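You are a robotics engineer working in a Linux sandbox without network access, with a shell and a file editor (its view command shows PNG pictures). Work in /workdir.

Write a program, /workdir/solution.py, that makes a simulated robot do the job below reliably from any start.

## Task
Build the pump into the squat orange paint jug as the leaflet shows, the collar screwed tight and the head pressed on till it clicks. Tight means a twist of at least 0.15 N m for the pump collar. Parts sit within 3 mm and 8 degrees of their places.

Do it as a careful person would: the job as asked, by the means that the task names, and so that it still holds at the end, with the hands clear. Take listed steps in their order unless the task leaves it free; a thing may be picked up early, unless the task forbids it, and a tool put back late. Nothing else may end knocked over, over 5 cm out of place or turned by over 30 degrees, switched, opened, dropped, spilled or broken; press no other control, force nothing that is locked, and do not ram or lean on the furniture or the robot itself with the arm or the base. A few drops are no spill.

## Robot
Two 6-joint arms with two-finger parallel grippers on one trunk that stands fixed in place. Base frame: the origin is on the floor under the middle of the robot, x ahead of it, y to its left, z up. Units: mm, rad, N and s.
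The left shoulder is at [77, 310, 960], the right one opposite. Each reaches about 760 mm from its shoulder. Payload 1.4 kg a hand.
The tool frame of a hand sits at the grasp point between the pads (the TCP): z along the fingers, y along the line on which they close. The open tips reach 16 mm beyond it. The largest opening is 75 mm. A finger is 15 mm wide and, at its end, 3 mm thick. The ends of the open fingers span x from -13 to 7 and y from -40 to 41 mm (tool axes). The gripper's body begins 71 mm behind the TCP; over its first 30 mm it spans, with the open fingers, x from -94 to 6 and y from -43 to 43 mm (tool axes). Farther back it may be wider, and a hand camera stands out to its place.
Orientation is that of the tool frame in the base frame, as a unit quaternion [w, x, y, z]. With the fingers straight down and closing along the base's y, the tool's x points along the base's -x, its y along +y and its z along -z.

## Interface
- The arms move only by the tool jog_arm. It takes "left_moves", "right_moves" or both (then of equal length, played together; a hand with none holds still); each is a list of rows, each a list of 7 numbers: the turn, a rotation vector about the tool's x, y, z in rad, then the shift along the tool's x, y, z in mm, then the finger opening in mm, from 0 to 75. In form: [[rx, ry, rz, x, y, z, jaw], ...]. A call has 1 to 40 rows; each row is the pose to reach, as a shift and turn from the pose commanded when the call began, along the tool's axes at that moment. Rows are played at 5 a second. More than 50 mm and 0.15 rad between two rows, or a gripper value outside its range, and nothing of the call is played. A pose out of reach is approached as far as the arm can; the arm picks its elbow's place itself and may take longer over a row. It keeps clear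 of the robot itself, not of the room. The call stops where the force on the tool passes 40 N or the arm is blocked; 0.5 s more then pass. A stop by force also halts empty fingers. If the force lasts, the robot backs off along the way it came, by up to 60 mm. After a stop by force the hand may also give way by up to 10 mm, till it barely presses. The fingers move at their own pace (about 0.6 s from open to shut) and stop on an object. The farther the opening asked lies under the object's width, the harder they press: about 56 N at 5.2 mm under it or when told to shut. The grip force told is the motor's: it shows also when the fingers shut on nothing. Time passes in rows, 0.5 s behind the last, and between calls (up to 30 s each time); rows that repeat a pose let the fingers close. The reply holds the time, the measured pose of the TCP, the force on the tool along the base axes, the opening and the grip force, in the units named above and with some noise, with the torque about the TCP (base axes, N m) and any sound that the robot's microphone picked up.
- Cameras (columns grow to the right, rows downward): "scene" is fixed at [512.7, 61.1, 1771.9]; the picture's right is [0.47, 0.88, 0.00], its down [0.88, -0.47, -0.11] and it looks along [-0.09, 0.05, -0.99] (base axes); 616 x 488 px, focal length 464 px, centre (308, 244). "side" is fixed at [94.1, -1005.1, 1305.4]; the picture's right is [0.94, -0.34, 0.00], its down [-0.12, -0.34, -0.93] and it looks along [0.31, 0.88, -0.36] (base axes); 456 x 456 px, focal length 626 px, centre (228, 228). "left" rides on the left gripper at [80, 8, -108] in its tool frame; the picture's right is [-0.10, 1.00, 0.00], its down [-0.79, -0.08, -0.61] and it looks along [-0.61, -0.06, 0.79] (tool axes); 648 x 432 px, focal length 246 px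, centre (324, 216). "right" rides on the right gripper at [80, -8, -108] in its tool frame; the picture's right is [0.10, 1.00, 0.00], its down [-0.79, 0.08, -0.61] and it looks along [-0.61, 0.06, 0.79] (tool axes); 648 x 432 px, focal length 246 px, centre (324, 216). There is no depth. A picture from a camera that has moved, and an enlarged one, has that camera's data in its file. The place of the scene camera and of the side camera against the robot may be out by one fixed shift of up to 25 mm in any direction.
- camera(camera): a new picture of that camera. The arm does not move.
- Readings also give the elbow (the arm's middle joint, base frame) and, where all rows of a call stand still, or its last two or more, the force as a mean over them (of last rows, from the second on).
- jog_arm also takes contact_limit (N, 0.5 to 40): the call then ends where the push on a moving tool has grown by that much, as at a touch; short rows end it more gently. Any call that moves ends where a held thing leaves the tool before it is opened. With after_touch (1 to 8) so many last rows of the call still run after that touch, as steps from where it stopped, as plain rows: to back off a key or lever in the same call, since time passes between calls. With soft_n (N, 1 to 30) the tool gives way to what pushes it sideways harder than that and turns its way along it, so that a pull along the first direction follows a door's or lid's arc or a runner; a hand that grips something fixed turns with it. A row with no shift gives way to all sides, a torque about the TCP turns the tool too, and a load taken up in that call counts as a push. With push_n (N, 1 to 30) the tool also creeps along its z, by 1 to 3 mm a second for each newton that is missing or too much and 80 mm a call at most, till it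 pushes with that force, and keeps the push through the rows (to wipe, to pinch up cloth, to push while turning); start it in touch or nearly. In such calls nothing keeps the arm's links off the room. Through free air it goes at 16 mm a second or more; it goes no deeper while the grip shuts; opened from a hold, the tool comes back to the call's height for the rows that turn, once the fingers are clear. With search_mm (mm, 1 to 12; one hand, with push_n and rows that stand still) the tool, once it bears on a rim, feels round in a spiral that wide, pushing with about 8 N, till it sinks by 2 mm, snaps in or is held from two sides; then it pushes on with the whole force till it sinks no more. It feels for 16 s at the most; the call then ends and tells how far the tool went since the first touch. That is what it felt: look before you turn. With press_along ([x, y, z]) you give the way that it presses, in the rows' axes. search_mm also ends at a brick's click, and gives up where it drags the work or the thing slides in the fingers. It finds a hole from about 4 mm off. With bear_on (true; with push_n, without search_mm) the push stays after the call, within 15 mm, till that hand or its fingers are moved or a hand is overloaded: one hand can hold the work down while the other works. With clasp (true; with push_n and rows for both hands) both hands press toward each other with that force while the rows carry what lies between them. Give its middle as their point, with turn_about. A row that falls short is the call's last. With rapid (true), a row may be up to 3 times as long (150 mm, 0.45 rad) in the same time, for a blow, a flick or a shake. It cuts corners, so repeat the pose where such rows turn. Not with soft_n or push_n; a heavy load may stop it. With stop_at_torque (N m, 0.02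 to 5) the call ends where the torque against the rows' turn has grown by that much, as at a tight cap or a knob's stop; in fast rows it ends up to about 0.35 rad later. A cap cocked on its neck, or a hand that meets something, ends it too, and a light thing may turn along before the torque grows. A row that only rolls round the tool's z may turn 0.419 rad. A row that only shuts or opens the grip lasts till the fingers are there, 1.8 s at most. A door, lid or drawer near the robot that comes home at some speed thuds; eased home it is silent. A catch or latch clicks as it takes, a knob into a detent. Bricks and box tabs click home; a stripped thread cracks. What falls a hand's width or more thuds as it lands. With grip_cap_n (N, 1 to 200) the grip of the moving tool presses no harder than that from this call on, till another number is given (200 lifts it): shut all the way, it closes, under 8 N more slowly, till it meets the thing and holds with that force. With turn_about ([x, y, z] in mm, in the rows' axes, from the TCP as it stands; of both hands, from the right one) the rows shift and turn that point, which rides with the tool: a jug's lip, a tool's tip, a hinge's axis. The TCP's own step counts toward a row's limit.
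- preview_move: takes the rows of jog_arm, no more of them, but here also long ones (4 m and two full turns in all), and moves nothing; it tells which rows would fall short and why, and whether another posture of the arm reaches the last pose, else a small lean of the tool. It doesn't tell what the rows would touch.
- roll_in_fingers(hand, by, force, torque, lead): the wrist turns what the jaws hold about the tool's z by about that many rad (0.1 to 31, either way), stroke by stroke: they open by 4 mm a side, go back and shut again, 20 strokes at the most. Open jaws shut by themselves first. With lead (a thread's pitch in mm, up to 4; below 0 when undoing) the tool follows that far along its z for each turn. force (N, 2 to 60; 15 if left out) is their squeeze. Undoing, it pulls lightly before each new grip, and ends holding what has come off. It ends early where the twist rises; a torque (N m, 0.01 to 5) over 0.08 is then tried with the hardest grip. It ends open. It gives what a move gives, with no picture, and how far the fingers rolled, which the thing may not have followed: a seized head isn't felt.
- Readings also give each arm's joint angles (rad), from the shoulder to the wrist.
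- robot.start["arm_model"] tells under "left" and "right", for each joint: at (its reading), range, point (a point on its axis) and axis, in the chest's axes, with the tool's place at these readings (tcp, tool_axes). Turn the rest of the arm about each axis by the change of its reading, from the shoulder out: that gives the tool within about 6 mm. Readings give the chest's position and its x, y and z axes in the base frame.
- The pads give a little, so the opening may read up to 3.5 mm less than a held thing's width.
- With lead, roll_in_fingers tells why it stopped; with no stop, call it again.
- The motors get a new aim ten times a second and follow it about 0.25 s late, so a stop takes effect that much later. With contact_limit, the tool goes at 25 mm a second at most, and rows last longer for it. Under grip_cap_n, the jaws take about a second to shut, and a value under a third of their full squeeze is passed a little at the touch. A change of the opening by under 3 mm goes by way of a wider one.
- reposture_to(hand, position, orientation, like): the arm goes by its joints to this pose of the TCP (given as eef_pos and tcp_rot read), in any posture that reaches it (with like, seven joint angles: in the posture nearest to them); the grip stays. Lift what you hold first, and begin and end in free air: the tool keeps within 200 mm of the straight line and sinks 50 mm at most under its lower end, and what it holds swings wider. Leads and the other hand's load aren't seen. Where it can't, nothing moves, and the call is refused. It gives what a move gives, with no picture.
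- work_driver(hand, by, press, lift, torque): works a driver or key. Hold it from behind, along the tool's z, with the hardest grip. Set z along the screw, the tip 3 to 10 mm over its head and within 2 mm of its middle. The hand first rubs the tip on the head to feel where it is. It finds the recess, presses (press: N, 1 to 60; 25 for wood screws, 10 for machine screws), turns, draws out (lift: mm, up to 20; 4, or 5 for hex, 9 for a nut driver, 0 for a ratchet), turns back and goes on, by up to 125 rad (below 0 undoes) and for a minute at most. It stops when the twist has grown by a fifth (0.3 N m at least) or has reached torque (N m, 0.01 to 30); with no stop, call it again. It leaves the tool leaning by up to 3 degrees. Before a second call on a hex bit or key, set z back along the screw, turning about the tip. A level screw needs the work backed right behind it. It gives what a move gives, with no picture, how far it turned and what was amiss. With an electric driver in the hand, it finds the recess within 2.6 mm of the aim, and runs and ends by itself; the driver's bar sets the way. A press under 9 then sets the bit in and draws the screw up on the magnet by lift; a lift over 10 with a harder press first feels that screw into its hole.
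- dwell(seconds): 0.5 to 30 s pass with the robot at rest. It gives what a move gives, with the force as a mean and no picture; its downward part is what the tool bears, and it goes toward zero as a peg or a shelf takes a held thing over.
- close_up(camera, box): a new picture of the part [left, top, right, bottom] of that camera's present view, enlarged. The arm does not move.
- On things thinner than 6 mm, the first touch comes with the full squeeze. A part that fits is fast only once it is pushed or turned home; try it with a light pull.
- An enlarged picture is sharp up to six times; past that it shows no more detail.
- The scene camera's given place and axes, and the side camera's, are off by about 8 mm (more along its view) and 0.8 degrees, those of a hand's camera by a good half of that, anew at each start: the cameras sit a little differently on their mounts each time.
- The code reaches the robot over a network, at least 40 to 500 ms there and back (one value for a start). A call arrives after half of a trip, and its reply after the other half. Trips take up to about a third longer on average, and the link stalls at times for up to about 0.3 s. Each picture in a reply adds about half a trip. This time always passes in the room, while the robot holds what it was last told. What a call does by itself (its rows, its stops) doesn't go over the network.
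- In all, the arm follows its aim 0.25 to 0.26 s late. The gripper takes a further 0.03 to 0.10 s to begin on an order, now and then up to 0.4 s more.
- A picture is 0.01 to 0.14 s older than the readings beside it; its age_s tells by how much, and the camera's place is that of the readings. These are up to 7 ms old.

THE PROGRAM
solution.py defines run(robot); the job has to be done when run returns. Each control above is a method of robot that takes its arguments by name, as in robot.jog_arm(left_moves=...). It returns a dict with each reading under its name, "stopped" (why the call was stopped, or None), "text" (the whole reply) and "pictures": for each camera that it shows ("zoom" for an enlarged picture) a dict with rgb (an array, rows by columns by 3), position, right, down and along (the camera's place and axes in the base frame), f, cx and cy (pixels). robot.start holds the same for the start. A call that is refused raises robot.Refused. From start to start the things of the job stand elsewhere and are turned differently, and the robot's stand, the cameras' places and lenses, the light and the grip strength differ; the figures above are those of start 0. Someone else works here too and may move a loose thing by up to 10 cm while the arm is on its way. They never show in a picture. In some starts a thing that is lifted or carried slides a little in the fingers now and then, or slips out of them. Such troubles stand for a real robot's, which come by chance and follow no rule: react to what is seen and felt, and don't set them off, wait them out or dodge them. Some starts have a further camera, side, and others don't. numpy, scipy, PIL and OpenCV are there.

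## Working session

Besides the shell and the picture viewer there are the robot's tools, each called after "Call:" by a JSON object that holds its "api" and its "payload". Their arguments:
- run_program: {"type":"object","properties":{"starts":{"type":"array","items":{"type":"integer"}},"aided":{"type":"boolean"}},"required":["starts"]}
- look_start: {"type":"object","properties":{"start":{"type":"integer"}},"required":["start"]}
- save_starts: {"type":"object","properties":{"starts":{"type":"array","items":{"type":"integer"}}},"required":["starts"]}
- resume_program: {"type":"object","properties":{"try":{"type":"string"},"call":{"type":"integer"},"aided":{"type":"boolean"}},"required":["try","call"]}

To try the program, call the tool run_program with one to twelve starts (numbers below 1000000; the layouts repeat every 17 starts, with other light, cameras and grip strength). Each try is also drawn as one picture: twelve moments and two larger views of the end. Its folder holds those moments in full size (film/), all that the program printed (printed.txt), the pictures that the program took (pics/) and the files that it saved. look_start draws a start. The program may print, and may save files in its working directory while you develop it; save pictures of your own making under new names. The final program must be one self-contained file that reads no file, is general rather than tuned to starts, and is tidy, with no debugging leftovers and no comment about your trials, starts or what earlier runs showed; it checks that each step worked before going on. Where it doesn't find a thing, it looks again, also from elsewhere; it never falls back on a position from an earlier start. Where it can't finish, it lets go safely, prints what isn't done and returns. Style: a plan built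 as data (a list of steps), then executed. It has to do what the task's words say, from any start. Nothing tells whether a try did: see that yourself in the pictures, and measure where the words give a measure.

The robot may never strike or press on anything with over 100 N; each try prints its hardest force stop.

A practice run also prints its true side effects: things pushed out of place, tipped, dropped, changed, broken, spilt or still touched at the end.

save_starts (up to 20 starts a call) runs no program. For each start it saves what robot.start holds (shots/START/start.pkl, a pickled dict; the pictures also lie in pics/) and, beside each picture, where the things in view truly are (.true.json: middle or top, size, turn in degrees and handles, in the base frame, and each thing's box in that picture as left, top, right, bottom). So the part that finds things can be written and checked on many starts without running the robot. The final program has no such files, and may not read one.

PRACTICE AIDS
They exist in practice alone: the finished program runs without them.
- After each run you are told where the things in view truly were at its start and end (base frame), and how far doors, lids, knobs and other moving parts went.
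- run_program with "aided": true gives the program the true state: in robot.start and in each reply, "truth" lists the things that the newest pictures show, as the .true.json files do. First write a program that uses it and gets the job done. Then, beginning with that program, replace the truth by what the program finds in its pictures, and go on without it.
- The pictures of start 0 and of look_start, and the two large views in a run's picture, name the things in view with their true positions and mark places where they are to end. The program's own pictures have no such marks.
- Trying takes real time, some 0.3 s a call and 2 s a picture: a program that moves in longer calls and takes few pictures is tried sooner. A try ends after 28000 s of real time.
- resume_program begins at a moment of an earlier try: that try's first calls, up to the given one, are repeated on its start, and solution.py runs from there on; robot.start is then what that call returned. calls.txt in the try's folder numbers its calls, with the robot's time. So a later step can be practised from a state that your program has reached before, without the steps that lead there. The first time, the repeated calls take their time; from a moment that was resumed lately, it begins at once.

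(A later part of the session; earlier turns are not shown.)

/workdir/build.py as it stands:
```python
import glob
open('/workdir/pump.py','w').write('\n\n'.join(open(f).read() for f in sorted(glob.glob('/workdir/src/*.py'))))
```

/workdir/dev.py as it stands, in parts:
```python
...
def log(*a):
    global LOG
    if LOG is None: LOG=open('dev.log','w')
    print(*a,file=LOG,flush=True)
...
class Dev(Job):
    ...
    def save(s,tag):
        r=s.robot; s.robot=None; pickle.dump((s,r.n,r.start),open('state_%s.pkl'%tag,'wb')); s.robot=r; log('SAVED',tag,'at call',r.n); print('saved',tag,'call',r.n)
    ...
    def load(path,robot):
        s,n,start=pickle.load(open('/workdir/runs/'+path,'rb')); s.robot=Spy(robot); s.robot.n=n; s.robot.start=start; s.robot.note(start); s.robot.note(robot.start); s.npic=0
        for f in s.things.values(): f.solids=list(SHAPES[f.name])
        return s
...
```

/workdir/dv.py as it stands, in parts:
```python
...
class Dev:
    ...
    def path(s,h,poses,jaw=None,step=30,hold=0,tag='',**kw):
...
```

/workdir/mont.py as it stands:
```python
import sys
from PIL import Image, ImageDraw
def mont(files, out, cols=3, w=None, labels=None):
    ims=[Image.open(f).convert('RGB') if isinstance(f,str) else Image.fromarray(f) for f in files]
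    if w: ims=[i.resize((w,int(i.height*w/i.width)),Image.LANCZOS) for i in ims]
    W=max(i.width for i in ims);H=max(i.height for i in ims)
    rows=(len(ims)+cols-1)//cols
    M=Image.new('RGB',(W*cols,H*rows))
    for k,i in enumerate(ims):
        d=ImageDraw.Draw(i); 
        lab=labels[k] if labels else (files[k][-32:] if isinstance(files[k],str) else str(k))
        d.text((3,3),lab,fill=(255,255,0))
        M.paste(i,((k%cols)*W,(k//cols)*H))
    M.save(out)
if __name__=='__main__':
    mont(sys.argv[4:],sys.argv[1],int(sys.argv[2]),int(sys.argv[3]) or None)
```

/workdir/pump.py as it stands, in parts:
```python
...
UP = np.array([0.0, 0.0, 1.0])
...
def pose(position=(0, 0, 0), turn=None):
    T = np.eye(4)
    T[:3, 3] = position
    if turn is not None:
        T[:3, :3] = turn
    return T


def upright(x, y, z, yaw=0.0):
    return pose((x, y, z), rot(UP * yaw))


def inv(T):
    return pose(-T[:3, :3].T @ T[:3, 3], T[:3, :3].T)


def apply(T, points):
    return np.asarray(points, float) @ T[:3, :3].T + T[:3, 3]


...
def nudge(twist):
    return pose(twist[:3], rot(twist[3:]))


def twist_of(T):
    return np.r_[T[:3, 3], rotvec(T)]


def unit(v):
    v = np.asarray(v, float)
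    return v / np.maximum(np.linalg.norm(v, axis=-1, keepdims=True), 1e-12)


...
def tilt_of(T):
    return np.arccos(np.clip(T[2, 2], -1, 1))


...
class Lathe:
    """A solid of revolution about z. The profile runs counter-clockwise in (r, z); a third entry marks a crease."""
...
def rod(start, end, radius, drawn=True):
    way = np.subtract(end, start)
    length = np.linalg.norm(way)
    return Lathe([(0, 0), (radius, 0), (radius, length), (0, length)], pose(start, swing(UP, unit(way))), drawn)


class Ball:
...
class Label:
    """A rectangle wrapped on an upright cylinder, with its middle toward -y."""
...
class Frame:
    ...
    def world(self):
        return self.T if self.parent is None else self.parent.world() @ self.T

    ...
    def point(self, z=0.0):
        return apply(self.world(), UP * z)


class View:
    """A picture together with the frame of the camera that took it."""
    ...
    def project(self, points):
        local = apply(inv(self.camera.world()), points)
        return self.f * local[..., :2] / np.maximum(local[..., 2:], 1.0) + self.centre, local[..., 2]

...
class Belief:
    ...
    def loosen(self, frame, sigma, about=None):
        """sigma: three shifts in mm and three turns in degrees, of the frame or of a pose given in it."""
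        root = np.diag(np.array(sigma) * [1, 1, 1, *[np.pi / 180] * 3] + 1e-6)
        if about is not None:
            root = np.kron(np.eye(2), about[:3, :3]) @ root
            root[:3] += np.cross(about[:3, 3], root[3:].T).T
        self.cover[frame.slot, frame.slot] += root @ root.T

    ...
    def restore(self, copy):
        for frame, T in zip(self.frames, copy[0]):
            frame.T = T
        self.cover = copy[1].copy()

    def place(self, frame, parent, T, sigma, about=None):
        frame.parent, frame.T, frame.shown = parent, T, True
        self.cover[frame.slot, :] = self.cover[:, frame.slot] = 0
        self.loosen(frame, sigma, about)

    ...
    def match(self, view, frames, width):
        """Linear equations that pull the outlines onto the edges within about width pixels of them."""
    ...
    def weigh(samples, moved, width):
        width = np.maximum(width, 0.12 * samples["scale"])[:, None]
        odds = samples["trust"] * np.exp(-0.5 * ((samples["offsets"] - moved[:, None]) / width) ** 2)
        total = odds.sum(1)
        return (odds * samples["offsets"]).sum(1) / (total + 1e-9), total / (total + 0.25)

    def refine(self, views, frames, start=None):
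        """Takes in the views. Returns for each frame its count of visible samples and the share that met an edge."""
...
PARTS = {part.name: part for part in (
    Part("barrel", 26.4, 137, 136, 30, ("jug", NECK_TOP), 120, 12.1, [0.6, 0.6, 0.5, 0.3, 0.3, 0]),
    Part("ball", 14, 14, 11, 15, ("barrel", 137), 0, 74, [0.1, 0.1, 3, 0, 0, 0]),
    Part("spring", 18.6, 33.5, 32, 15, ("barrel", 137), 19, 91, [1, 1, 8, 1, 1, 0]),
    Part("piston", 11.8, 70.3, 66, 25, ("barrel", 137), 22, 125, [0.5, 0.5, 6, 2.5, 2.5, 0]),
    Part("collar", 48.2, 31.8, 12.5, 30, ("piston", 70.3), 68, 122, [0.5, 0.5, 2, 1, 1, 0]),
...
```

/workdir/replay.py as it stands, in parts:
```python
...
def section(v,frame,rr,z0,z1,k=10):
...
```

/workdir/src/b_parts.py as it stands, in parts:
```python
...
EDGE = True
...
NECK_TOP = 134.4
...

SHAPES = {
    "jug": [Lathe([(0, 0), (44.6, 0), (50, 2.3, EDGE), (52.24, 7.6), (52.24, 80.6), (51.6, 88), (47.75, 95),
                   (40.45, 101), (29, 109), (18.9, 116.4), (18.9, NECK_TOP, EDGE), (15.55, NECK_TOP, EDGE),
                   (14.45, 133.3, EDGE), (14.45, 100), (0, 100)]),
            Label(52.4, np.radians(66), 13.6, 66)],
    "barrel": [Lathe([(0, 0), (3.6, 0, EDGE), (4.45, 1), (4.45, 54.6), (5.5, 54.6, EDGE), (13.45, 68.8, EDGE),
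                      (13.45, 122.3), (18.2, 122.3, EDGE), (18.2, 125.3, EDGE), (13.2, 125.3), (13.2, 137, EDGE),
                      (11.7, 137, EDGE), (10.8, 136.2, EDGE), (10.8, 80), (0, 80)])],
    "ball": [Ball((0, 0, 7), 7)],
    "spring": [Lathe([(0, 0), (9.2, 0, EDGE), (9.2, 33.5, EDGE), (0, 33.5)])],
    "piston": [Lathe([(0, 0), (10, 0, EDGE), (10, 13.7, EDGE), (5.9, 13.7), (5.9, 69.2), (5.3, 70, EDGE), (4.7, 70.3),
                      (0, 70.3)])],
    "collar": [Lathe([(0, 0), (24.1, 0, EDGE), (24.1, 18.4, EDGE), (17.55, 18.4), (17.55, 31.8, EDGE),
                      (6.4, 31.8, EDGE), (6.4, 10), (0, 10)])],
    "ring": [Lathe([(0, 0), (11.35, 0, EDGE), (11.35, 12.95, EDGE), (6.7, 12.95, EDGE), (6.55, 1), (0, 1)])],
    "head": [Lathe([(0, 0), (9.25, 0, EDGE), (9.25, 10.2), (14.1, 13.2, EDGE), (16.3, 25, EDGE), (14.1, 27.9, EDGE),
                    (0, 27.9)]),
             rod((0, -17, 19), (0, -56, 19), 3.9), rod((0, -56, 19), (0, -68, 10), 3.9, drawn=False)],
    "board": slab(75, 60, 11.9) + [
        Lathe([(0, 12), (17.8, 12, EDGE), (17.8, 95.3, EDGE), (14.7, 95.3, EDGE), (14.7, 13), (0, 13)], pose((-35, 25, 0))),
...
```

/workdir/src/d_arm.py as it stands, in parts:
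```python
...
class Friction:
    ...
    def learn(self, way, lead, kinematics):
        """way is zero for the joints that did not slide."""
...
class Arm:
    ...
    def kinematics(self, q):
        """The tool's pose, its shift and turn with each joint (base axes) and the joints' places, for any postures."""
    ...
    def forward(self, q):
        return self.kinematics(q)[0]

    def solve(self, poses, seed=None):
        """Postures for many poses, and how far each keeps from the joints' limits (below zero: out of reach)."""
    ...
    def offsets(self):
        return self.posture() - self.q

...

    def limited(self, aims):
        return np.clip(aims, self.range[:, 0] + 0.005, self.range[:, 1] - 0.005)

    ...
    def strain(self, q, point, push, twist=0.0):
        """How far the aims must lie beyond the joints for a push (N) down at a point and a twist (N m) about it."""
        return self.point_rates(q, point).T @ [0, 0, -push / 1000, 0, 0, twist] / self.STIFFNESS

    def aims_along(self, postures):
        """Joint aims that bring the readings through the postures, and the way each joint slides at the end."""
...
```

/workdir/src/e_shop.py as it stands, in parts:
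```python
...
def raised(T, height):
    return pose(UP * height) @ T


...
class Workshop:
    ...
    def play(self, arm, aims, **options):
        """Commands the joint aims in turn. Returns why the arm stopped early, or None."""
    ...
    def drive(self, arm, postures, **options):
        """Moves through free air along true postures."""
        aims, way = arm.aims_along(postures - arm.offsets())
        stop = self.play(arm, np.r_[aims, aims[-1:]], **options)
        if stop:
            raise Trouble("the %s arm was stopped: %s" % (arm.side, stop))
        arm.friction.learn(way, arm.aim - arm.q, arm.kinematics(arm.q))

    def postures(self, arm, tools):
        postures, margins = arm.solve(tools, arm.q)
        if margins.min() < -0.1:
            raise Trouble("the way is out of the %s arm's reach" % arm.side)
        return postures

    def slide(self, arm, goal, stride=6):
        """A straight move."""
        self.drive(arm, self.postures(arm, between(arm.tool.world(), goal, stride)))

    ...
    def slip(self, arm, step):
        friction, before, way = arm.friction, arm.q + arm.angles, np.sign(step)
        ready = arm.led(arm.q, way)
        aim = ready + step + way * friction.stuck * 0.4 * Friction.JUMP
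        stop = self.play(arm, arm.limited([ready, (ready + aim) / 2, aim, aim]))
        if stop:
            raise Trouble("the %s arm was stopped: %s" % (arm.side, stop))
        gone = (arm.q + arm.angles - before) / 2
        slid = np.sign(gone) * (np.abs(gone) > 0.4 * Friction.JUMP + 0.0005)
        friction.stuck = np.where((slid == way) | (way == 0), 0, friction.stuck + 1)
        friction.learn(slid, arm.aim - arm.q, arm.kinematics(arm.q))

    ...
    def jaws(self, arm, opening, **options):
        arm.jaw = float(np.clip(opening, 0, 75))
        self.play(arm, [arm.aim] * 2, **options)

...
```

View /workdir/v/a.jpg

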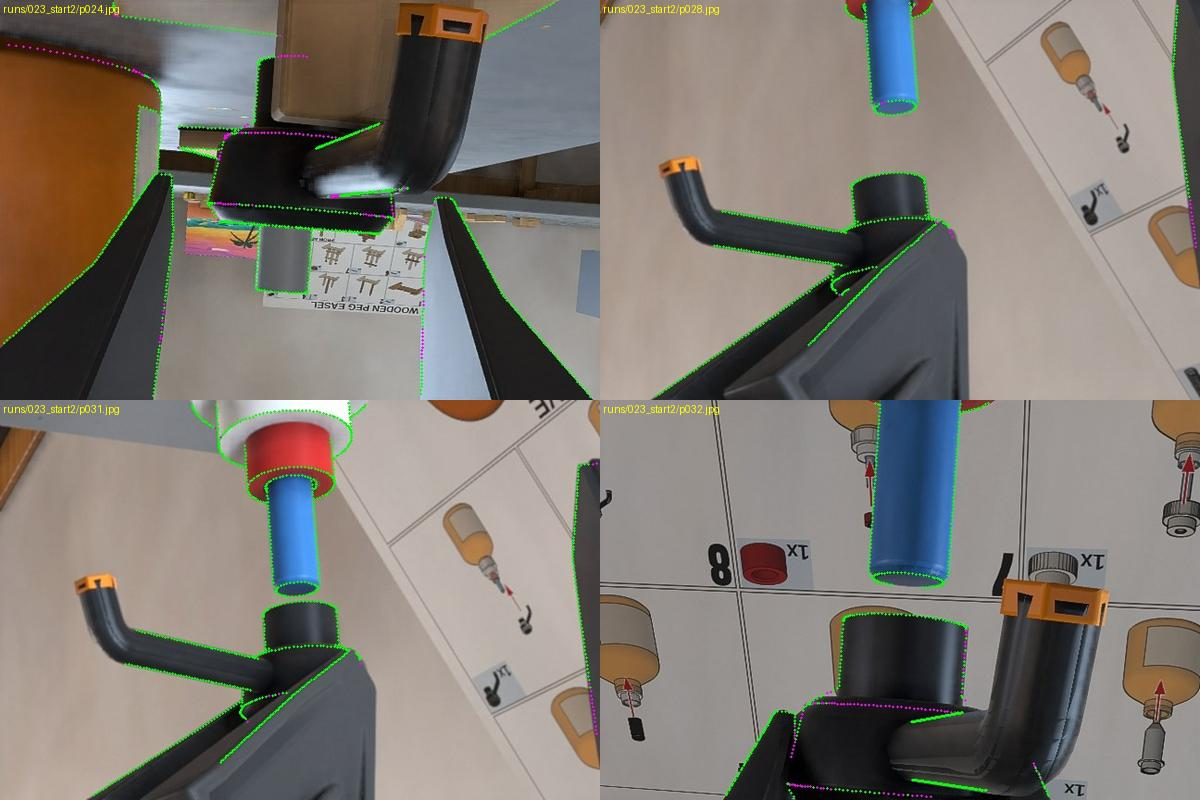

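```bash
cd /workdir && python3 - <<'E'
p='/workdir/src/d_arm.py'; s=open(p).read()
s=s.replace('''    def limited(self, aims):''','''    def learn(self, way):
        """Learns from where the joints that slid came to rest, and mends the account of the commanded pose."""
        friction = self.friction
        friction.learn(way, self.aim - self.q, self.kinematics(self.q))
        error = pose(friction.origin) @ nudge(-friction.mean[12:]) @ pose(-friction.origin)
        self.aim = self.solve(error @ self.forward(self.aim), self.aim)[0][0]
        friction.mean[12:] = 0

    def limited(self, aims):''')
open(p,'w').write(s)
p='/workdir/src/e_shop.py'; s=open(p).read()
s=s.replace("arm.friction.learn(way, arm.aim - arm.q, arm.kinematics(arm.q))","arm.learn(way)").replace("friction.learn(slid, arm.aim - arm.q, arm.kinematics(arm.q))","arm.learn(slid)")
open(p,'w').write(s)
E
python3 build.py
cat > solution.py <<'E'
import sys; sys.path.insert(0,'/workdir')
from dev import *
def run(robot):
    J=Dev.load('023_start2/state_head.pkl',robot); L,R=J.arms; jug=J.things['jug']; arm=R; o=L
    name='head'; P=PARTS[name]; th=J.things[name]; pis=J.things['piston']
    mouth=J.mouth(P); point=apply(th.T,UP*10)
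    def at(z): return mouth@upright(0,0,z,J.spin)@inv(th.T)
    def show(tag):
        M=inv(mouth)@th.world(); t=J.robot.truth
        log(tag,'head',M[:3,3],'tilt %.1f'%np.degrees(tilt_of(M)),'lead',((arm.aim-arm.q)*1e3).round(),'F',arm.force,'T',arm.torque*10,'| truth',t['head']['foot_top_z'],t['head']['tilt'],t.get('piston',{}).get('foot_top_z'),'jug',t['jug']['centre'][:2],t['jug']['tilt'])
    def bear(tools,pushes,**k):
        qs=J.postures(arm,tools)-arm.offsets(); aims,way=arm.aims_along(qs); qs=np.r_[qs[:1],qs]; pushes=np.r_[pushes[:1],pushes]
        aims=aims+[arm.strain(q,point,f) for q,f in zip(qs,pushes)]
        return J.play(arm,np.r_[aims,aims[-1:],aims[-1:]],**k)
    def look():
        J.belief.loosen(th,[.4,.4,.4,1,1,0]); J.belief.loosen(pis,[.2,.2,4,.5,.5,0]); J.belief.loosen(jug,[.5,.5,0,.3,.3,0]); J.look(o,jug.point(180),45)
    J.slide(arm,at(-4),3); look(); show('in')
    J.jaws(arm,0,grip_cap_n=200); show('hard')
    f=0
    for k in range(14):
        z=(inv(mouth)@th.world())[2,3]
        st=bear([at(z-d) for d in np.linspace(0.7,2.5,4)],np.linspace(f,f+1.2,4)); f+=1.2; look(); show('f%.1f %s'%(f,st))
        if 'click' in J.robot.last['text'] or 'click' in J.heard or st: break
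    for k in range(3):
        z=(inv(mouth)@th.world())[2,3]
        st=bear([at(z+d) for d in np.linspace(1,4,4)],np.linspace(f,f*0.5,4)); f*=.5; look(); show('f%.1f %s'%(f,st))
    J.jaws(arm,50); arm.held=None; J.belief.place(th,jug,inv(jug.world())@th.world(),[1,1,4,2,2,3]); look(); show('open')
    J.slide(arm,raised(arm.tool.world(),35)); look(); show('up')
E
```

```text
(no output)
```

Call:
{"api": "resume_program", "payload": {"try": "023_start2", "call": 349, "aided": true}}

```text
start 2: the program crashed; ended at 839 s after 24 calls; force stops 0; side effects: pump head is still touched; picture: runs/024_start2/film.png
truly, at the start (base frame, mm): squat paint jug middle [601.0, -59.0, 807.0], turned -59.0 degrees; pump barrel middle [483.0, 197.0, 820.0], turned -71.0 degrees; valve ball middle [456.0, 108.0, 761.0], turned -161.0 degrees; pump spring middle [508.0, 126.0, 769.0], turned -161.0 degrees; pump piston middle [431.0, 179.0, 787.0], turned -161.0 degrees; dose ring middle [445.0, -314.0, 746.0], turned 158.0 degrees; pump collar middle [460.0, -72.0, 756.0], turned -90.0 degrees; pump head middle [505.0, -241.0, 776.0], turned -6.0 degrees; drying board middle [471.0, 156.0, 787.0], turned -71.0 degrees; peg block middle [505.0, -234.0, 758.0], turned -96.0 degrees
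truly, at the end (base frame, mm): squat paint jug middle [599.0, -54.0, 807.0], turned -130.0 degrees; pump piston middle [600.0, -55.0, 901.0], turned 148.0 degrees; dose ring middle [601.0, -55.0, 900.0], turned -170.0 degrees; pump collar middle [599.0, -54.0, 877.0], turned 55.0 degrees; pump head middle [576.0, -46.0, 938.0], turned -111.0 degrees; pump leaflet middle [794.0, -50.0, 873.0], turned -90.0 degrees; drying board middle [469.0, 156.0, 787.0], turned -71.0 degrees; peg block middle [507.0, -234.0, 758.0], turned -97.0 degrees
Traceback (most recent call last):
  File "solution.py", line 26, in run
    st=bear([at(z+d) for d in np.linspace(1,4,4)],np.linspace(f,f*0.5,4)); f*=.5; look(); show('f%.1f %s'%(f,st))
  File "solution.py", line 14, in bear
    return J.play(arm,np.r_[aims,aims[-1:],aims[-1:]],**k)
           ~~~~~~^^^^^^^^^^^^^^^^^^^^^^^^^^^^^^^^^^^^^^^^^
  File "/workdir/pump.py", line 923, in play
    reply = self.call("jog_arm", **{arm.side + "_moves": arm.rows(part)}, **options)
  File "/workdir/pump.py", line 887, in call
    reply = getattr(self.robot, control)(**arguments)
  File "/workdir/dev.py", line 29, in g
    rep=f(**kw); s.n+=1; s.note(rep); s.last=rep
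Refused: row 1 steps farther than a row can; nothing moved
```

```bash
cd /workdir && cut -c1-230 runs/024_start2/dev.log | grep -v '^p0'
```

```text
  #350 drive r 6 asked [ -0.1   0.2 -10.2] err [0.3 0.3 0.9] F [-2.7 -2.   0.2] w 31.0 q3 1.2
in head [-1.  -0.1 -1.8] tilt 1.1 lead [ 0. 18. -4. -3.  5. -6.] F [-2.7 -2.   0.2] T [0.2 0.3 0.1] | truth [933.0, 962.0] 0 [865.0, 935.0] jug [599.0, -54.0] 0
hard head [-0.9 -0.1 -1.7] tilt 1.4 lead [-1. 17. -3. -3.  1. -3.] F [-1.  -0.7  0.7] T [ 0.1  0.2 -0.2] | truth [933.0, 962.0] 0 [865.0, 935.0] jug [599.0, -54.0] 0
f1.2 None head [ 0.8 -3.9 -1.2] tilt 0.5 lead [ -2.   2.   4.   5. -10.  -1.] F [-1.4  0.  -0.6] T [-0.3 -0.5  0. ] | truth [933.0, 962.0] 1 [865.0, 936.0] jug [599.0, -54.0] 0
f2.4 None head [-1.4 -1.8 -2.4] tilt 0.4 lead [ -3.  35.   3.  42. -15.   2.] F [-2.1 -1.5  2.5] T [ 0.3 -0.3  0.1] | truth [931.0, 960.0] 1 [865.0, 935.0] jug [599.0, -54.0] 0
f3.6 None head [-1.6 -1.9 -4.9] tilt 0.6 lead [ -4.  39.  16.  56. -22.   0.] F [0.9 1.1 4.9] T [-0.4  0.  -0.2] | truth [928.0, 958.0] 2 [865.0, 935.0] jug [599.0, -54.0] 0
f4.8 None head [-1.8 -2.2 -5.1] tilt 0.6 lead [ -5.  53.  21.  74. -26.  -5.] F [-2.1  0.5  5.8] T [-0.7 -0.4 -0.3] | truth [928.0, 958.0] 2 [865.0, 935.0] jug [599.0, -54.0] 0
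f6.0 None head [-1.9 -2.1 -5.8] tilt 0.3 lead [ -5.  59.  30.  88. -28.  -4.] F [ 0.8 -0.1  7.6] T [-0.6  0.2  0.2] | truth [927.0, 957.0] 2 [865.0, 935.0] jug [599.0, -54.0] 0
f7.2 None head [-0.9 -2.2 -5.9] tilt 0.3 lead [ -5.  42.  34. 106. -38.   1.] F [2.  2.  6.9] T [-0.7 -0.7  0.3] | truth [927.0, 957.0] 2 [865.0, 935.0] jug [599.0, -54.0] 0
f8.4 None head [-1.6 -2.3 -6.6] tilt 0.4 lead [ -5.  75.  44. 123. -45.  -4.] F [-2.1 -1.7  8.4] T [-0.4 -0.5 -0.4] | truth [926.0, 957.0] 2 [865.0, 935.0] jug [599.0, -54.0] 0
f9.6 None head [-2.2 -1.9 -7.2] tilt 0.4 lead [ -5.  84.  49. 146. -48.  -5.] F [-0.1  0.9 11.9] T [-0.4 -0.4 -0.2] | truth [926.0, 956.0] 2 [865.0, 935.0] jug [599.0, -54.0] 0
  #369 jog_arm None ['heard: snap']
f10.8 None head [ -1.9  -2.5 -10.9] tilt 0.2 lead [ -5.  89.  51. 161. -50.   1.] F [-2.  -0.5 10.5] T [-0.2 -1.   0.2] | truth [922.0, 952.0] 2 [865.0, 935.0] jug [599.0, -54.0] 0
  #371 jog_arm stopped in row 7 (right hand): the arm was blocked; the commanded pose is now the measured one ['stops so far: 1', 'stopped in row 7 (right hand): the arm was blocked; the commanded pose is now the measured one']
f12.0 stopped in row 7 (right hand): the arm was blocked; the commanded pose is now the measured one head [ -3.3  -0.6 -10. ] tilt 0.7 lead [0. 0. 0. 0. 0. 0.] F [1.1 0.6 0.4] T [ 0.3 -0.9 -0.1] | truth [923.0, 953.0] 2 [865.0, 93
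```

```bash
cd /workdir
cat > solution.py <<'E'
import sys; sys.path.insert(0,'/workdir')
from dev import *
def run(robot):
    J=Dev.load('023_start2/state_head.pkl',robot); L,R=J.arms; jug=J.things['jug']; arm=R; o=L
    name='head'; P=PARTS[name]; th=J.things[name]; pis=J.things['piston']
    mouth=J.mouth(P); point=apply(th.T,UP*10)
    def at(z): return mouth@upright(0,0,z,J.spin)@inv(th.T)
    def show(tag):
        M=inv(mouth)@th.world(); t=J.robot.truth
        log(tag,'head',M[:3,3],'tilt %.1f'%np.degrees(tilt_of(M)),'lead',((arm.aim-arm.q)*1e3).round(),'gap %.0f'%np.linalg.norm(arm.forward(arm.aim)[:3,3]-arm.read.point()),'F',arm.force,'T',arm.torque*10,'t',J.robot.last['t'])
    def bear(tools,pushes,rest=1,**k):
        qs=J.postures(arm,tools)-arm.offsets(); aims,way=arm.aims_along(qs); qs=np.r_[qs[:1],qs]; pushes=np.r_[pushes[:1],pushes]
        aims=aims+[arm.strain(q,point,f) for q,f in zip(qs,pushes)]
        return J.play(arm,np.r_[aims,[aims[-1]]*rest] if rest else aims,**k)
    def look():
        J.belief.loosen(th,[.4,.4,.4,1,1,0]); J.belief.loosen(pis,[.2,.2,1,.5,.5,0]); J.belief.loosen(jug,[.5,.5,0,.3,.3,0]); J.look(o,jug.point(180),45)
        t=J.robot.truth; log('     truth',t['head']['foot_top_z'],t['head']['tilt'],t['head']['yaw'],t.get('piston',{}).get('foot_top_z'),'jug',t['jug']['centre'][:2],t['jug']['tilt'])
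    J.slide(arm,at(-4),3); J.jaws(arm,0,grip_cap_n=200); show('hard')
    def hump(top,n,z0,**k):
        fs=np.r_[np.linspace(0,top,n)[1:],np.linspace(top,0,n)]; zs=np.r_[np.linspace(z0,-12,n)[1:],[-12]*n]
        st=bear([at(z) for z in zs],fs,**k); show('hump %d %d %s %s'%(top,n,k,st)); look()
    hump(9,10,-4); hump(13,10,-8); hump(17,10,-12); hump(22,12,-12)
    hump(17,6,-12,rapid=True)
    fs=np.linspace(0,10,10); st=bear([at(-12)]*10,fs); show('10 %s'%st)
    down=arm.forward(arm.aim)[:3,:3].T@[0,0,-1]
    qs=J.postures(arm,[at(-12)])-arm.offsets()
    aims=np.array([qs[0]+arm.strain(qs[0],point,f) for f in (11,12,13,14,15,16,16,16)])
    st=J.play(arm,aims,push_n=16,press_along=list(map(float,down))); show('push_n %s'%st); look()
E
```

```text
(no output)
```

Call:
{"api": "resume_program", "payload": {"try": "023_start2", "call": 349, "aided": true}}

```text
start 2: the program ran to its end; ended at 837 s after 15 calls; force stops 0; side effects: pump head is still touched; picture: runs/025_start2/film.png
truly, at the start (base frame, mm): squat paint jug middle [601.0, -59.0, 807.0], turned -59.0 degrees; pump barrel middle [483.0, 197.0, 820.0], turned -71.0 degrees; valve ball middle [456.0, 108.0, 761.0], turned -161.0 degrees; pump spring middle [508.0, 126.0, 769.0], turned -161.0 degrees; pump piston middle [431.0, 179.0, 787.0], turned -161.0 degrees; dose ring middle [445.0, -314.0, 746.0], turned 158.0 degrees; pump collar middle [460.0, -72.0, 756.0], turned -90.0 degrees; pump head middle [505.0, -241.0, 776.0], turned -6.0 degrees; drying board middle [471.0, 156.0, 787.0], turned -71.0 degrees; peg block middle [505.0, -234.0, 758.0], turned -96.0 degrees
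truly, at the end (base frame, mm): squat paint jug middle [599.0, -54.0, 807.0], turned -130.0 degrees; pump piston middle [601.0, -55.0, 900.0], turned 148.0 degrees; dose ring middle [600.0, -55.0, 900.0], turned -171.0 degrees; pump collar middle [599.0, -54.0, 877.0], turned 55.0 degrees; pump head middle [577.0, -46.0, 937.0], turned -111.0 degrees; pump leaflet middle [794.0, -50.0, 873.0], turned -90.0 degrees; drying board middle [469.0, 156.0, 787.0], turned -71.0 degrees; peg block middle [507.0, -234.0, 758.0], turned -97.0 degrees
```

```bash
cd /workdir; cut -c1-250 runs/025_start2/dev.log | grep -v '^p0'
```

```text
  #350 drive r 6 asked [ -0.1   0.2 -10.2] err [-0.1 -0.1  0.8] F [-1.8 -1.3  0.4] w 31.3 q3 1.2
hard head [-0.2  0.  -3.3] tilt 0.3 lead [-1. 18. -7. -0.  1. -3.] gap 8 F [-1.7 -1.6  0.7] T [0.2 0.6 0.1] t 798.7
hump 9 10 {} None head [-0.7  1.8 -9.3] tilt 0.8 lead [ -2.  17.   2.   4. -14.   4.] gap 11 F [0.7 0.6 2.2] T [-0.7  0.7  0. ] t 803.6
     truth [927.0, 955.0] 1 -112.0 [865.0, 935.0] jug [599.0, -54.0] 0
  #354 jog_arm None ['heard: snap']
hump 13 10 {} None head [  0.3  -2.  -10. ] tilt 0.3 lead [-3. -6. -8. -1. -2.  1.] gap 7 F [-3.2 -2.6 -2.2] T [ 0.6 -0.8  0.3] t 810.4
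     truth [924.0, 953.0] 1 -111.0 [866.0, 937.0] jug [599.0, -54.0] 0
hump 17 10 {} None head [ -0.2   0.5 -11.6] tilt 0.5 lead [ -0.   6. -12.  12.  -5.   2.] gap 1 F [1.4 1.4 1. ] T [-0.3  0.  -0.3] t 817.1
     truth [922.0, 952.0] 2 -111.0 [865.0, 935.0] jug [599.0, -54.0] 0
hump 22 12 {} None head [ -1.2  -0.3 -11.9] tilt 0.2 lead [-3. 10.  4.  1. -9. -0.] gap 8 F [-1.1  0.2  2.1] T [-0.6  0.5  0.3] t 824.1
     truth [922.0, 952.0] 2 -111.0 [865.0, 935.0] jug [599.0, -54.0] 0
hump 17 6 {'rapid': True} None head [-0.9 -1.2 -9.8] tilt 0.6 lead [-4. -8. -8.  6. -6.  1.] gap 6 F [2.  2.1 1.7] T [-0.2  0.4 -0.4] t 828.8
     truth [922.0, 952.0] 3 -111.0 [865.0, 935.0] jug [599.0, -54.0] 0
10 None head [  0.7  -4.  -16.7] tilt 0.7 lead [ -4.  88.  32. 164. -40.  -2.] gap 92 F [-2.  -0.5  9.1] T [-0.4 -0.7  0. ] t 833.7
  #363 jog_arm stopped in row 8 (right hand): the arm was blocked; the commanded pose is now the measured one ['stops so far: 1', 'stopped in row 8 (right hand): the arm was blocked; the commanded pose is now the measured one']
push_n stopped in row 8 (right hand): the arm was blocked; the commanded pose is now the measured one head [ -3.   -1.6 -11.1] tilt 1.1 lead [0. 0. 0. 0. 0. 0.] gap 0 F [-0.9 -0.1  0.2] T [ 0.1 -0.2 -0.5] t 836.4
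     truth [922.0, 952.0] 3 -111.0 [865.0, 936.0] jug [599.0, -54.0] 0
```

```bash
cd /workdir
python3 - <<'E'
from replay import *
ims=[]
for p,name,rr,z0,z1 in (('019_start2/p010','barrel',22,112,142),('019_start2/p009','barrel',22,112,142),('015_start2/p002','barrel',22,112,142),('019_start2/p010','piston',22,-5,25),('019_start2/p009','piston',22,-5,25),('019_start2/p003','piston',22,-5,25)):
    J,v,d=load('runs/'+p+'.pkl',True); ims.append(section(v,J.things[name],rr,z0,z1))
Image.fromarray(np.vstack([np.hstack(ims[:3]),np.hstack(ims[3:])])).save('v/a.jpg')
E
```

```text
(no output)
```

View /workdir/v/a.jpg

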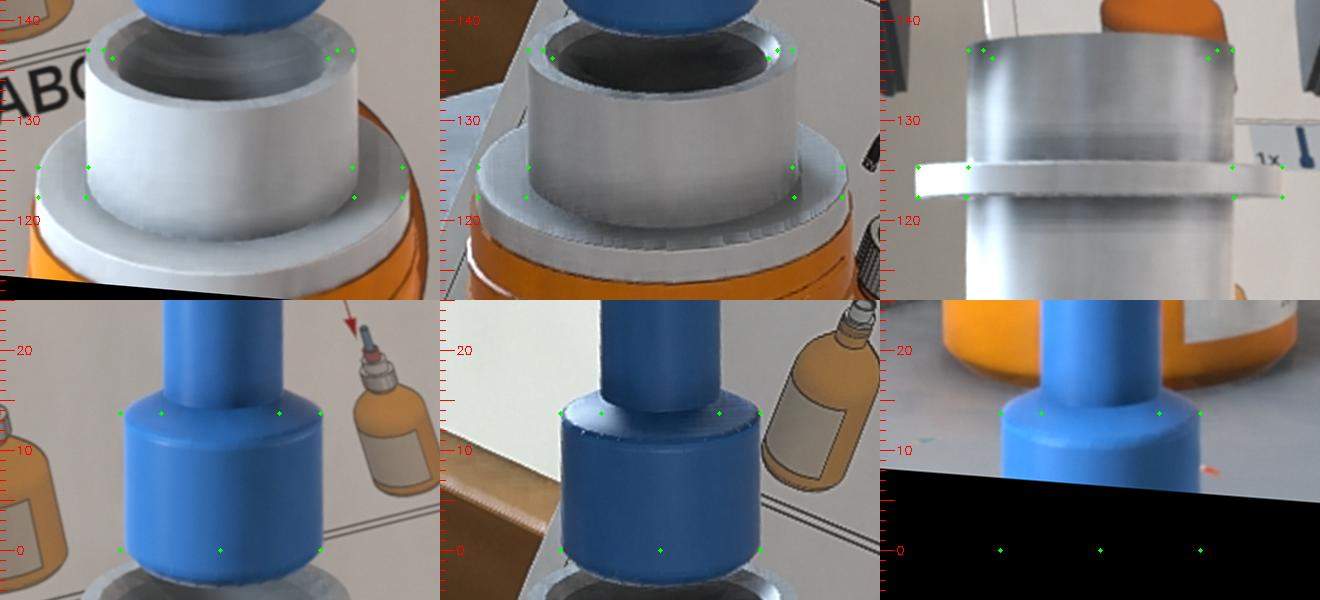

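```bash
cd /workdir && python3 - <<'E'
p='/workdir/src/b_parts.py'; s=open(p).read()
s=s.replace('''[(0, 0), (10, 0, EDGE), (10, 13.7, EDGE), (5.9, 13.7), (5.9, 69.2), (5.3, 70, EDGE), (4.7, 70.3),
                      (0, 70.3)]''','''[(0, 0), (9, 0, EDGE), (10, 1.2), (10, 13.5, EDGE), (5.9, 16), (5.9, 69.2), (5.2, 70.2, EDGE),
                      (0, 70.2)]''')
s=s.replace("(13.2, 125.3), (13.2, 137, EDGE)","(13.45, 125.3), (13.45, 137, EDGE)").replace("(18.2, 122.3, EDGE), (18.2, 125.3, EDGE)","(18.4, 122.3, EDGE), (18.4, 125.3, EDGE)")
open(p,'w').write(s)
E
python3 build.py; cat > refit.py <<'E'
from replay import *
import re,sys
np.set_printoptions(precision=2)
NAMES=['jug','barrel','spring','piston','collar','ring','head']
params=[]
for n in NAMES:
    L=SHAPES[n][0]
    for ax in (0,1):
        for val in np.unique(L.rz[:,ax]):
            if val!=0: params.append((n,ax,val,np.flatnonzero(L.rz[:,ax]==val)))
NP=len(params); total=np.zeros(NP)
groups=[]
for run in sys.argv[1:]:
    last=None
    for l in open('runs/%s/dev.log'%run):
        m=re.match(r'(p\d+) #(\d+) ',l)
        if m:
            k=int(m[2]); f='runs/%s/%s.pkl'%(run,m[1])
            if last==k-1: groups[-1].append(f)
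            else: groups.append([f])
            last=k
def shape_rates(J,v,frames,s):
    W=v.camera.world(); slant=(s['pixels']-v.centre)/v.f; d=s['normals']
    ways=(np.c_[d,-(d*slant).sum(1)]*s['scale'][:,None])@W[:3,:3].T
    out=np.zeros((len(d),NP))
    for i,fr in enumerate(frames):
        if fr.name not in NAMES: continue
        mine=np.flatnonzero(s['owner']==i)
        if not len(mine): continue
        M=fr.world(); P=apply(inv(M),s['points'][mine]); w=ways[mine]@M[:3,:3]; r=np.hypot(P[:,0],P[:,1]); rz=np.c_[r,P[:,2]]
        wr=(w[:,:2]*P[:,:2]).sum(1)/np.maximum(r,1e-6); L=SHAPES[fr.name][0]
        a,b=L.rz[:-1],L.rz[1:]; t=np.clip(((rz[:,None]-a)*(b-a)).sum(2)/((b-a)**2).sum(1),0,1); dist=np.linalg.norm(a+t[...,None]*(b-a)-rz[:,None],axis=2)
        k=dist.argmin(1); ar=np.arange(len(k)); on=dist[ar,k]<0.02; Wv=np.zeros((len(k),len(L.rz))); Wv[ar,k]=(1-t[ar,k])*on; Wv[ar,k+1]+=t[ar,k]*on
        for j,(n,ax,val,idx) in enumerate(params):
            if n==fr.name: out[mine,j]=Wv[:,idx].sum(1)*(wr if ax==0 else w[:,2])
    return out
data=[]
for g in groups:
    J,v,d=load(g[-1],True); views=[]
    for f in g:
        e=pickle.load(open(f,'rb')); cam=next(x for x in J.belief.frames if x.name==e['cam'])
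        if e['f']>500: views.append((cam,dict(rgb=e['rgb'],f=e['f'],cx=e['centre'][0]+.5,cy=e['centre'][1]+.5)))
    if not views: continue
    B=J.belief; cams=[a.camera for a in J.arms]; keep=[B.cover[c.slot,c.slot].copy() for c in cams]; B.cover[:]=0
    for c,k in zip(cams,keep): B.cover[c.slot,c.slot]=k
    for a in J.arms: B.loosen(a.tool,[1.5,1.5,1.5,.5,.5,.5])
    for t in J.things.values(): B.loosen(t,[.7,.7,.4,.7,.7,1] if t.parent is not J.table else [2,2,.1,.05,.05,1])
    data.append((J,views,B.copy()))
print(len(data),'groups')
for it in range(3):
    H=np.diag([1/(0.25 if p[0]=='jug' else 0.8)**2 for p in params]); g=-H@total; shares={}
    for J,pics,copy in data:
        B=J.belief; B.restore(copy); prior=B.cover.copy(); T0=[f.T for f in B.frames]
        views=[View(c,p) for c,p in pics]
        frames=[t for t in J.things.values() if t.shown]+[f for a in J.arms for f in a.fingers if a.held or any(v.camera is a.camera for v in views)]
        rep=B.refine(views,frames)
        for k,(n,sh) in rep.items():
            if n>40: shares.setdefault(k,[]).append(sh)
        done=np.zeros(len(prior))
        for f,T in zip(B.frames,T0):
            if f.slot is not None: done[f.slot]=twist_of(inv(T)@f.T)
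        root=np.linalg.cholesky(prior+1e-10*np.eye(len(prior))); n=len(prior)
        S=np.zeros((n+NP,n+NP)); S[:n,:n]=np.eye(n); b=np.r_[-np.linalg.solve(root,done),np.zeros(NP)]
        for v in views:
            s=B.match(v,frames,1.5)
            if s is None: continue
            target,met=B.weigh(s,np.zeros(len(s['owner'])),1.5); A=np.c_[s['J']@root,shape_rates(J,v,frames,s)]; w=met/s['noise']
            S+=A.T@(A*w[:,None]); b+=A.T@(w*target)
        X=np.linalg.solve(S[:n,:n],S[:n,n:]); H+=0.2*(S[n:,n:]-S[n:,:n]@X); g+=0.2*(b[n:]-X.T@b[:n])
    step=np.linalg.solve(H,g)*1.3; total+=step; sig=np.sqrt(np.diag(np.linalg.inv(H)))
    for (n,ax,val,idx),dv in zip(params,step): SHAPES[n][0].rz[idx,ax]+=dv
    for n in NAMES:
        L=SHAPES[n][0]; st=unit(np.diff(L.rz,axis=0)); L.normals=np.c_[st[:,1],-st[:,0]]
    print({k:round(float(np.mean(x)),2) for k,x in shares.items()},flush=True)
for n in NAMES: print(n,' '.join('%s%g:%+.2f(%.2f)'%('rz'[ax],val,t,sg) for (m,ax,val,idx),t,sg in zip(params,total,sig) if m==n))
E
time python3 refit.py 015_start2 019_start2 020_start2 022_start2 023_start2
```

```text
74 groups
{'barrel': 0.87, 'left finger': 0.96, 'jug': 0.93, 'right finger': 0.95, 'ball': 0.95, 'spring': 0.8, 'piston': 0.97, 'board': 0.95, 'collar': 0.93, 'head': 0.85, 'block': 0.92, 'ring': 0.95}
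{'barrel': 0.92, 'left finger': 0.97, 'jug': 0.94, 'right finger': 0.95, 'ball': 0.95, 'spring': 0.8, 'piston': 0.98, 'board': 0.95, 'collar': 0.93, 'head': 0.85, 'block': 0.92, 'ring': 0.96}
{'barrel': 0.93, 'left finger': 0.97, 'jug': 0.95, 'right finger': 0.95, 'ball': 0.95, 'spring': 0.81, 'piston': 0.98, 'board': 0.95, 'collar': 0.94, 'head': 0.86, 'block': 0.92, 'ring': 0.97}
jug r14.45:-0.03(0.08) r15.55:+0.10(0.07) r18.9:+0.12(0.03) r29:+0.04(0.21) r40.45:-0.03(0.21) r44.6:-0.04(0.25) r47.75:-0.03(0.16) r50:-0.61(0.14) r51.6:-0.11(0.17) r52.24:+0.13(0.08) z2.3:-1.57(0.11) z7.6:-0.25(0.23) z80.6:-0.01(0.25) z88:-0.01(0.23) z95:+0.11(0.16) z100:-0.00(0.25) z101:-0.11(0.16) z109:+0.05(0.16) z116.4:-0.06(0.13) z133.3:-0.07(0.12) z134.4:-0.03(0.10)
barrel r3.6:+0.01(0.54) r4.45:-0.01(0.09) r5.5:-0.11(0.17) r10.8:-0.39(0.05) r11.7:-0.02(0.04) r13.45:+0.07(0.03) r18.4:+0.13(0.04) z1:+0.07(0.75) z54.6:-0.11(0.38) z68.8:+0.04(0.38) z80:-0.00(0.80) z122.3:-0.18(0.20) z125.3:-0.17(0.20) z136.2:-0.17(0.20) z137:+0.25(0.20)
spring r9.2:+0.01(0.05) z33.5:-0.39(0.17)
piston r5.2:-0.27(0.08) r5.9:+0.04(0.02) r9:+0.05(0.21) r10:-0.07(0.06) z1.2:-0.05(0.49) z13.5:+0.40(0.15) z16:+0.07(0.29) z69.2:-0.09(0.32) z70.2:+0.01(0.21)
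collar r6.4:+0.27(0.08) r17.55:-0.05(0.03) r24.1:-0.01(0.04) z10:-0.00(0.80) z18.4:+0.19(0.04) z31.8:+0.30(0.05)
ring r6.55:-0.00(0.80) r6.7:+0.44(0.07) r11.35:+0.06(0.04) z1:+0.00(0.80) z12.95:+0.07(0.06)
head r9.25:+0.12(0.07) r14.1:-0.24(0.11) r16.3:+0.21(0.12) z10.2:+0.73(0.20) z13.2:-0.40(0.09) z25:+0.01(0.08) z27.9:+0.04(0.09)
real	1m46.653s
user	3m9.462s
sys	0m1.418s
```

```bash
cd /workdir && python3 - <<'E'
p='/workdir/src/b_parts.py'; s=open(p).read()
a=s.index('SHAPES = {'); b=s.index('    "board"')
s=s[:a]+'''SHAPES = {
    "jug": [Lathe([(0, 0), (45, 0), (49.4, 0.7, EDGE), (52.35, 7.3), (52.35, 80.6), (51.5, 88), (47.7, 95.1),
                   (40.4, 100.9), (29, 109), (19, 116.3), (19, NECK_TOP, EDGE), (15.65, NECK_TOP, EDGE),
                   (14.4, 133.2, EDGE), (14.4, 100), (0, 100)]),
            Label(52.5, np.radians(66), 13.6, 66)],
    "barrel": [Lathe([(0, 0), (3.6, 0, EDGE), (4.45, 1), (4.45, 54.5), (5.4, 54.5, EDGE), (13.5, 68.8, EDGE),
                      (13.5, 122.1), (18.5, 122.1, EDGE), (18.5, 125.1, EDGE), (13.5, 125.1), (13.5, 137.2, EDGE),
                      (11.7, 137.2, EDGE), (10.4, 136, EDGE), (10.4, 80), (0, 80)])],
    "ball": [Ball((0, 0, 7), 7)],
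    "spring": [Lathe([(0, 0), (9.2, 0, EDGE), (9.2, 33.2, EDGE), (0, 33.2)])],
    "piston": [Lathe([(0, 0), (9, 0, EDGE), (9.93, 1.15), (9.93, 13.9, EDGE), (5.94, 16), (5.94, 69.1),
                      (4.95, 70.2, EDGE), (0, 70.2)])],
    "collar": [Lathe([(0, 0), (24.1, 0, EDGE), (24.1, 18.6, EDGE), (17.5, 18.6), (17.5, 32.1, EDGE),
                      (6.7, 32.1, EDGE), (6.7, 10), (0, 10)])],
    "ring": [Lathe([(0, 0), (11.4, 0, EDGE), (11.4, 13, EDGE), (7.1, 13, EDGE), (6.6, 1), (0, 1)])],
    "head": [Lathe([(0, 0), (9.35, 0, EDGE), (9.35, 10.9), (13.9, 12.8, EDGE), (16.5, 25, EDGE), (13.9, 27.9, EDGE),
                    (0, 27.9)]),
             rod((0, -17, 19), (0, -56, 19), 3.9), rod((0, -56, 19), (0, -68, 10), 3.9, drawn=False)],
'''+s[b:]
open(p,'w').write(s)
E
python3 build.py; python3 - <<'E'
from replay import *
def plane(v,frame,y0,y1,z0,z1,k=10):
    Y,Z=np.meshgrid(np.arange(y0,y1,1/k),np.arange(z1,z0,-1/k)); P=apply(frame.world(),np.stack([0*Y,Y,Z],-1))
    px=v.project(P)[0].astype(np.float32); im=np.clip(cv2.remap(v.rgb,px[...,0],px[...,1],cv2.INTER_CUBIC)*1.5,0,255).astype(np.uint8)
    for z in range(z0,z1+1,5): cv2.line(im,(0,(z1-z)*k),(im.shape[1],(z1-z)*k),(0,255,0) if z%10==0 else (0,120,0),1); cv2.putText(im,str(z),(2,(z1-z)*k-2),0,.4,(255,0,0))
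    for y in range(y0,y1+1,10): cv2.line(im,((y-y0)*k,0),((y-y0)*k,im.shape[0]),(0,255,0),1); cv2.putText(im,str(y),((y-y0)*k+2,12),0,.4,(255,0,0))
    return im
ims=[]
for p in ('023_start2/p031','023_start2/p028'):
    J,v,d=load('runs/'+p+'.pkl',True); ims.append(plane(v,J.things['head'],-80,20,-10,35))
Image.fromarray(np.vstack(ims)).save('v/a.jpg')
E
```

```text
(no output)
```

View /workdir/v/a.jpg

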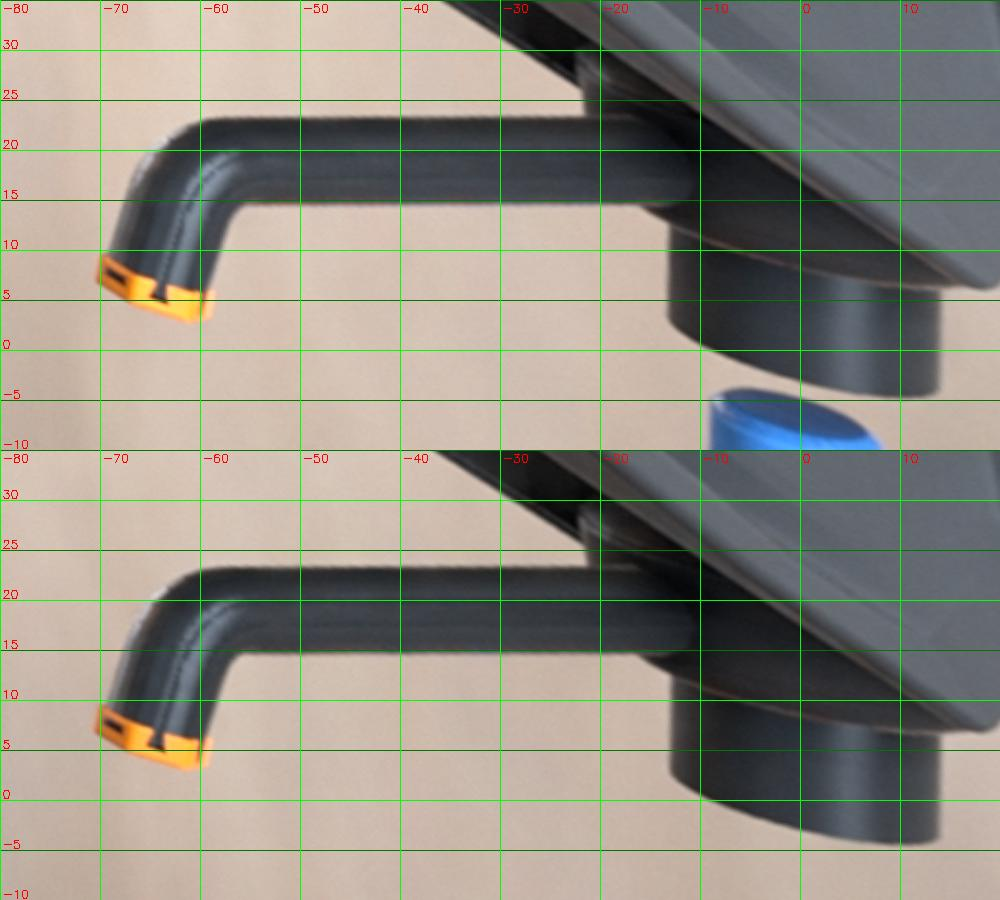

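```bash
cd /workdir && sed -i 's/rod((0, -17, 19), (0, -56, 19), 3.9), rod((0, -56, 19), (0, -68, 10), 3.9, drawn=False)\],/rod((0, -17, 19), (0, -57, 19), 3.95), rod((0, -61, 19), (0, -64.4, 7), 3.95)],/' src/b_parts.py && python3 build.py && python3 - <<'E'
import pickle,numpy as np
from PIL import Image
ims=[]
for n in range(17):
    s=pickle.load(open('shots/%d/start.pkl'%n,'rb')); p=s['pictures']['scene']; im=Image.fromarray(np.asarray(p['rgb'],np.uint8))
    print(n,im.size,round(p['f']),np.round(p['position']),np.round(p['along'],2),list(s['pictures']))
    ims.append(np.array(im.resize((330,260))))
ims.append(ims[0]*0);ims.append(ims[0]*0);ims.append(ims[0]*0)
Image.fromarray(np.vstack([np.hstack(ims[k*5:k*5+5]) for k in range(4)])).save('v/a.jpg',quality=90)
E
```

```text
0 (616, 488) 464 [ 513.   61. 1772.] [-0.09  0.05 -0.99] ['scene', 'right', 'left', 'side']
1 (616, 488) 535 [ 530.    8. 1854.] [-0.15 -0.08 -0.98] ['scene', 'right', 'left', 'side']
2 (616, 488) 670 [ 508.   54. 2054.] [-0.05 -0.04 -1.  ] ['scene', 'right', 'left', 'side']
3 (616, 488) 670 [ 229. -393. 1716.] [ 0.18  0.4  -0.9 ] ['scene', 'right', 'left', 'side']
4 (616, 488) 670 [ 892.  103. 1992.] [-0.3  -0.02 -0.95] ['scene', 'right', 'left', 'side']
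5 (616, 488) 549 [ 551.   26. 1665.] [-0.16 -0.11 -0.98] ['scene', 'right', 'left', 'side']
6 (616, 488) 666 [ 237. -358. 1702.] [ 0.21  0.38 -0.9 ] ['scene', 'right', 'left', 'side']
7 (616, 488) 670 [ 139.  167. 1801.] [ 0.24 -0.27 -0.93] ['scene', 'right', 'left', 'side']
8 (616, 488) 559 [ 614.   83. 1656.] [-0.22 -0.2  -0.96] ['scene', 'right', 'left', 'side']
9 (616, 488) 643 [ 613.   54. 1775.] [-0.22 -0.08 -0.97] ['scene', 'right', 'left', 'side']
10 (616, 488) 618 [ 587.  154. 1769.] [-0.19 -0.14 -0.97] ['scene', 'right', 'left', 'side']
11 (616, 488) 649 [ 260.  170. 1650.] [ 0.21 -0.26 -0.94] ['scene', 'right', 'left', 'side']
12 (616, 488) 648 [ 190. -243. 1720.] [ 0.24  0.25 -0.94] ['scene', 'right', 'left', 'side']
13 (616, 488) 624 [ 666.   19. 1667.] [-0.28 -0.06 -0.96] ['scene', 'right', 'left', 'side']
14 (616, 488) 582 [ 236. -141. 1732.] [ 0.18  0.1  -0.98] ['scene', 'right', 'left', 'side']
15 (616, 488) 651 [ 395. -219. 2088.] [ 0.03  0.24 -0.97] ['scene', 'right', 'left', 'side']
16 (616, 488) 469 [ 228. -191. 1706.] [ 0.16  0.13 -0.98] ['scene', 'right', 'left', 'side']
```

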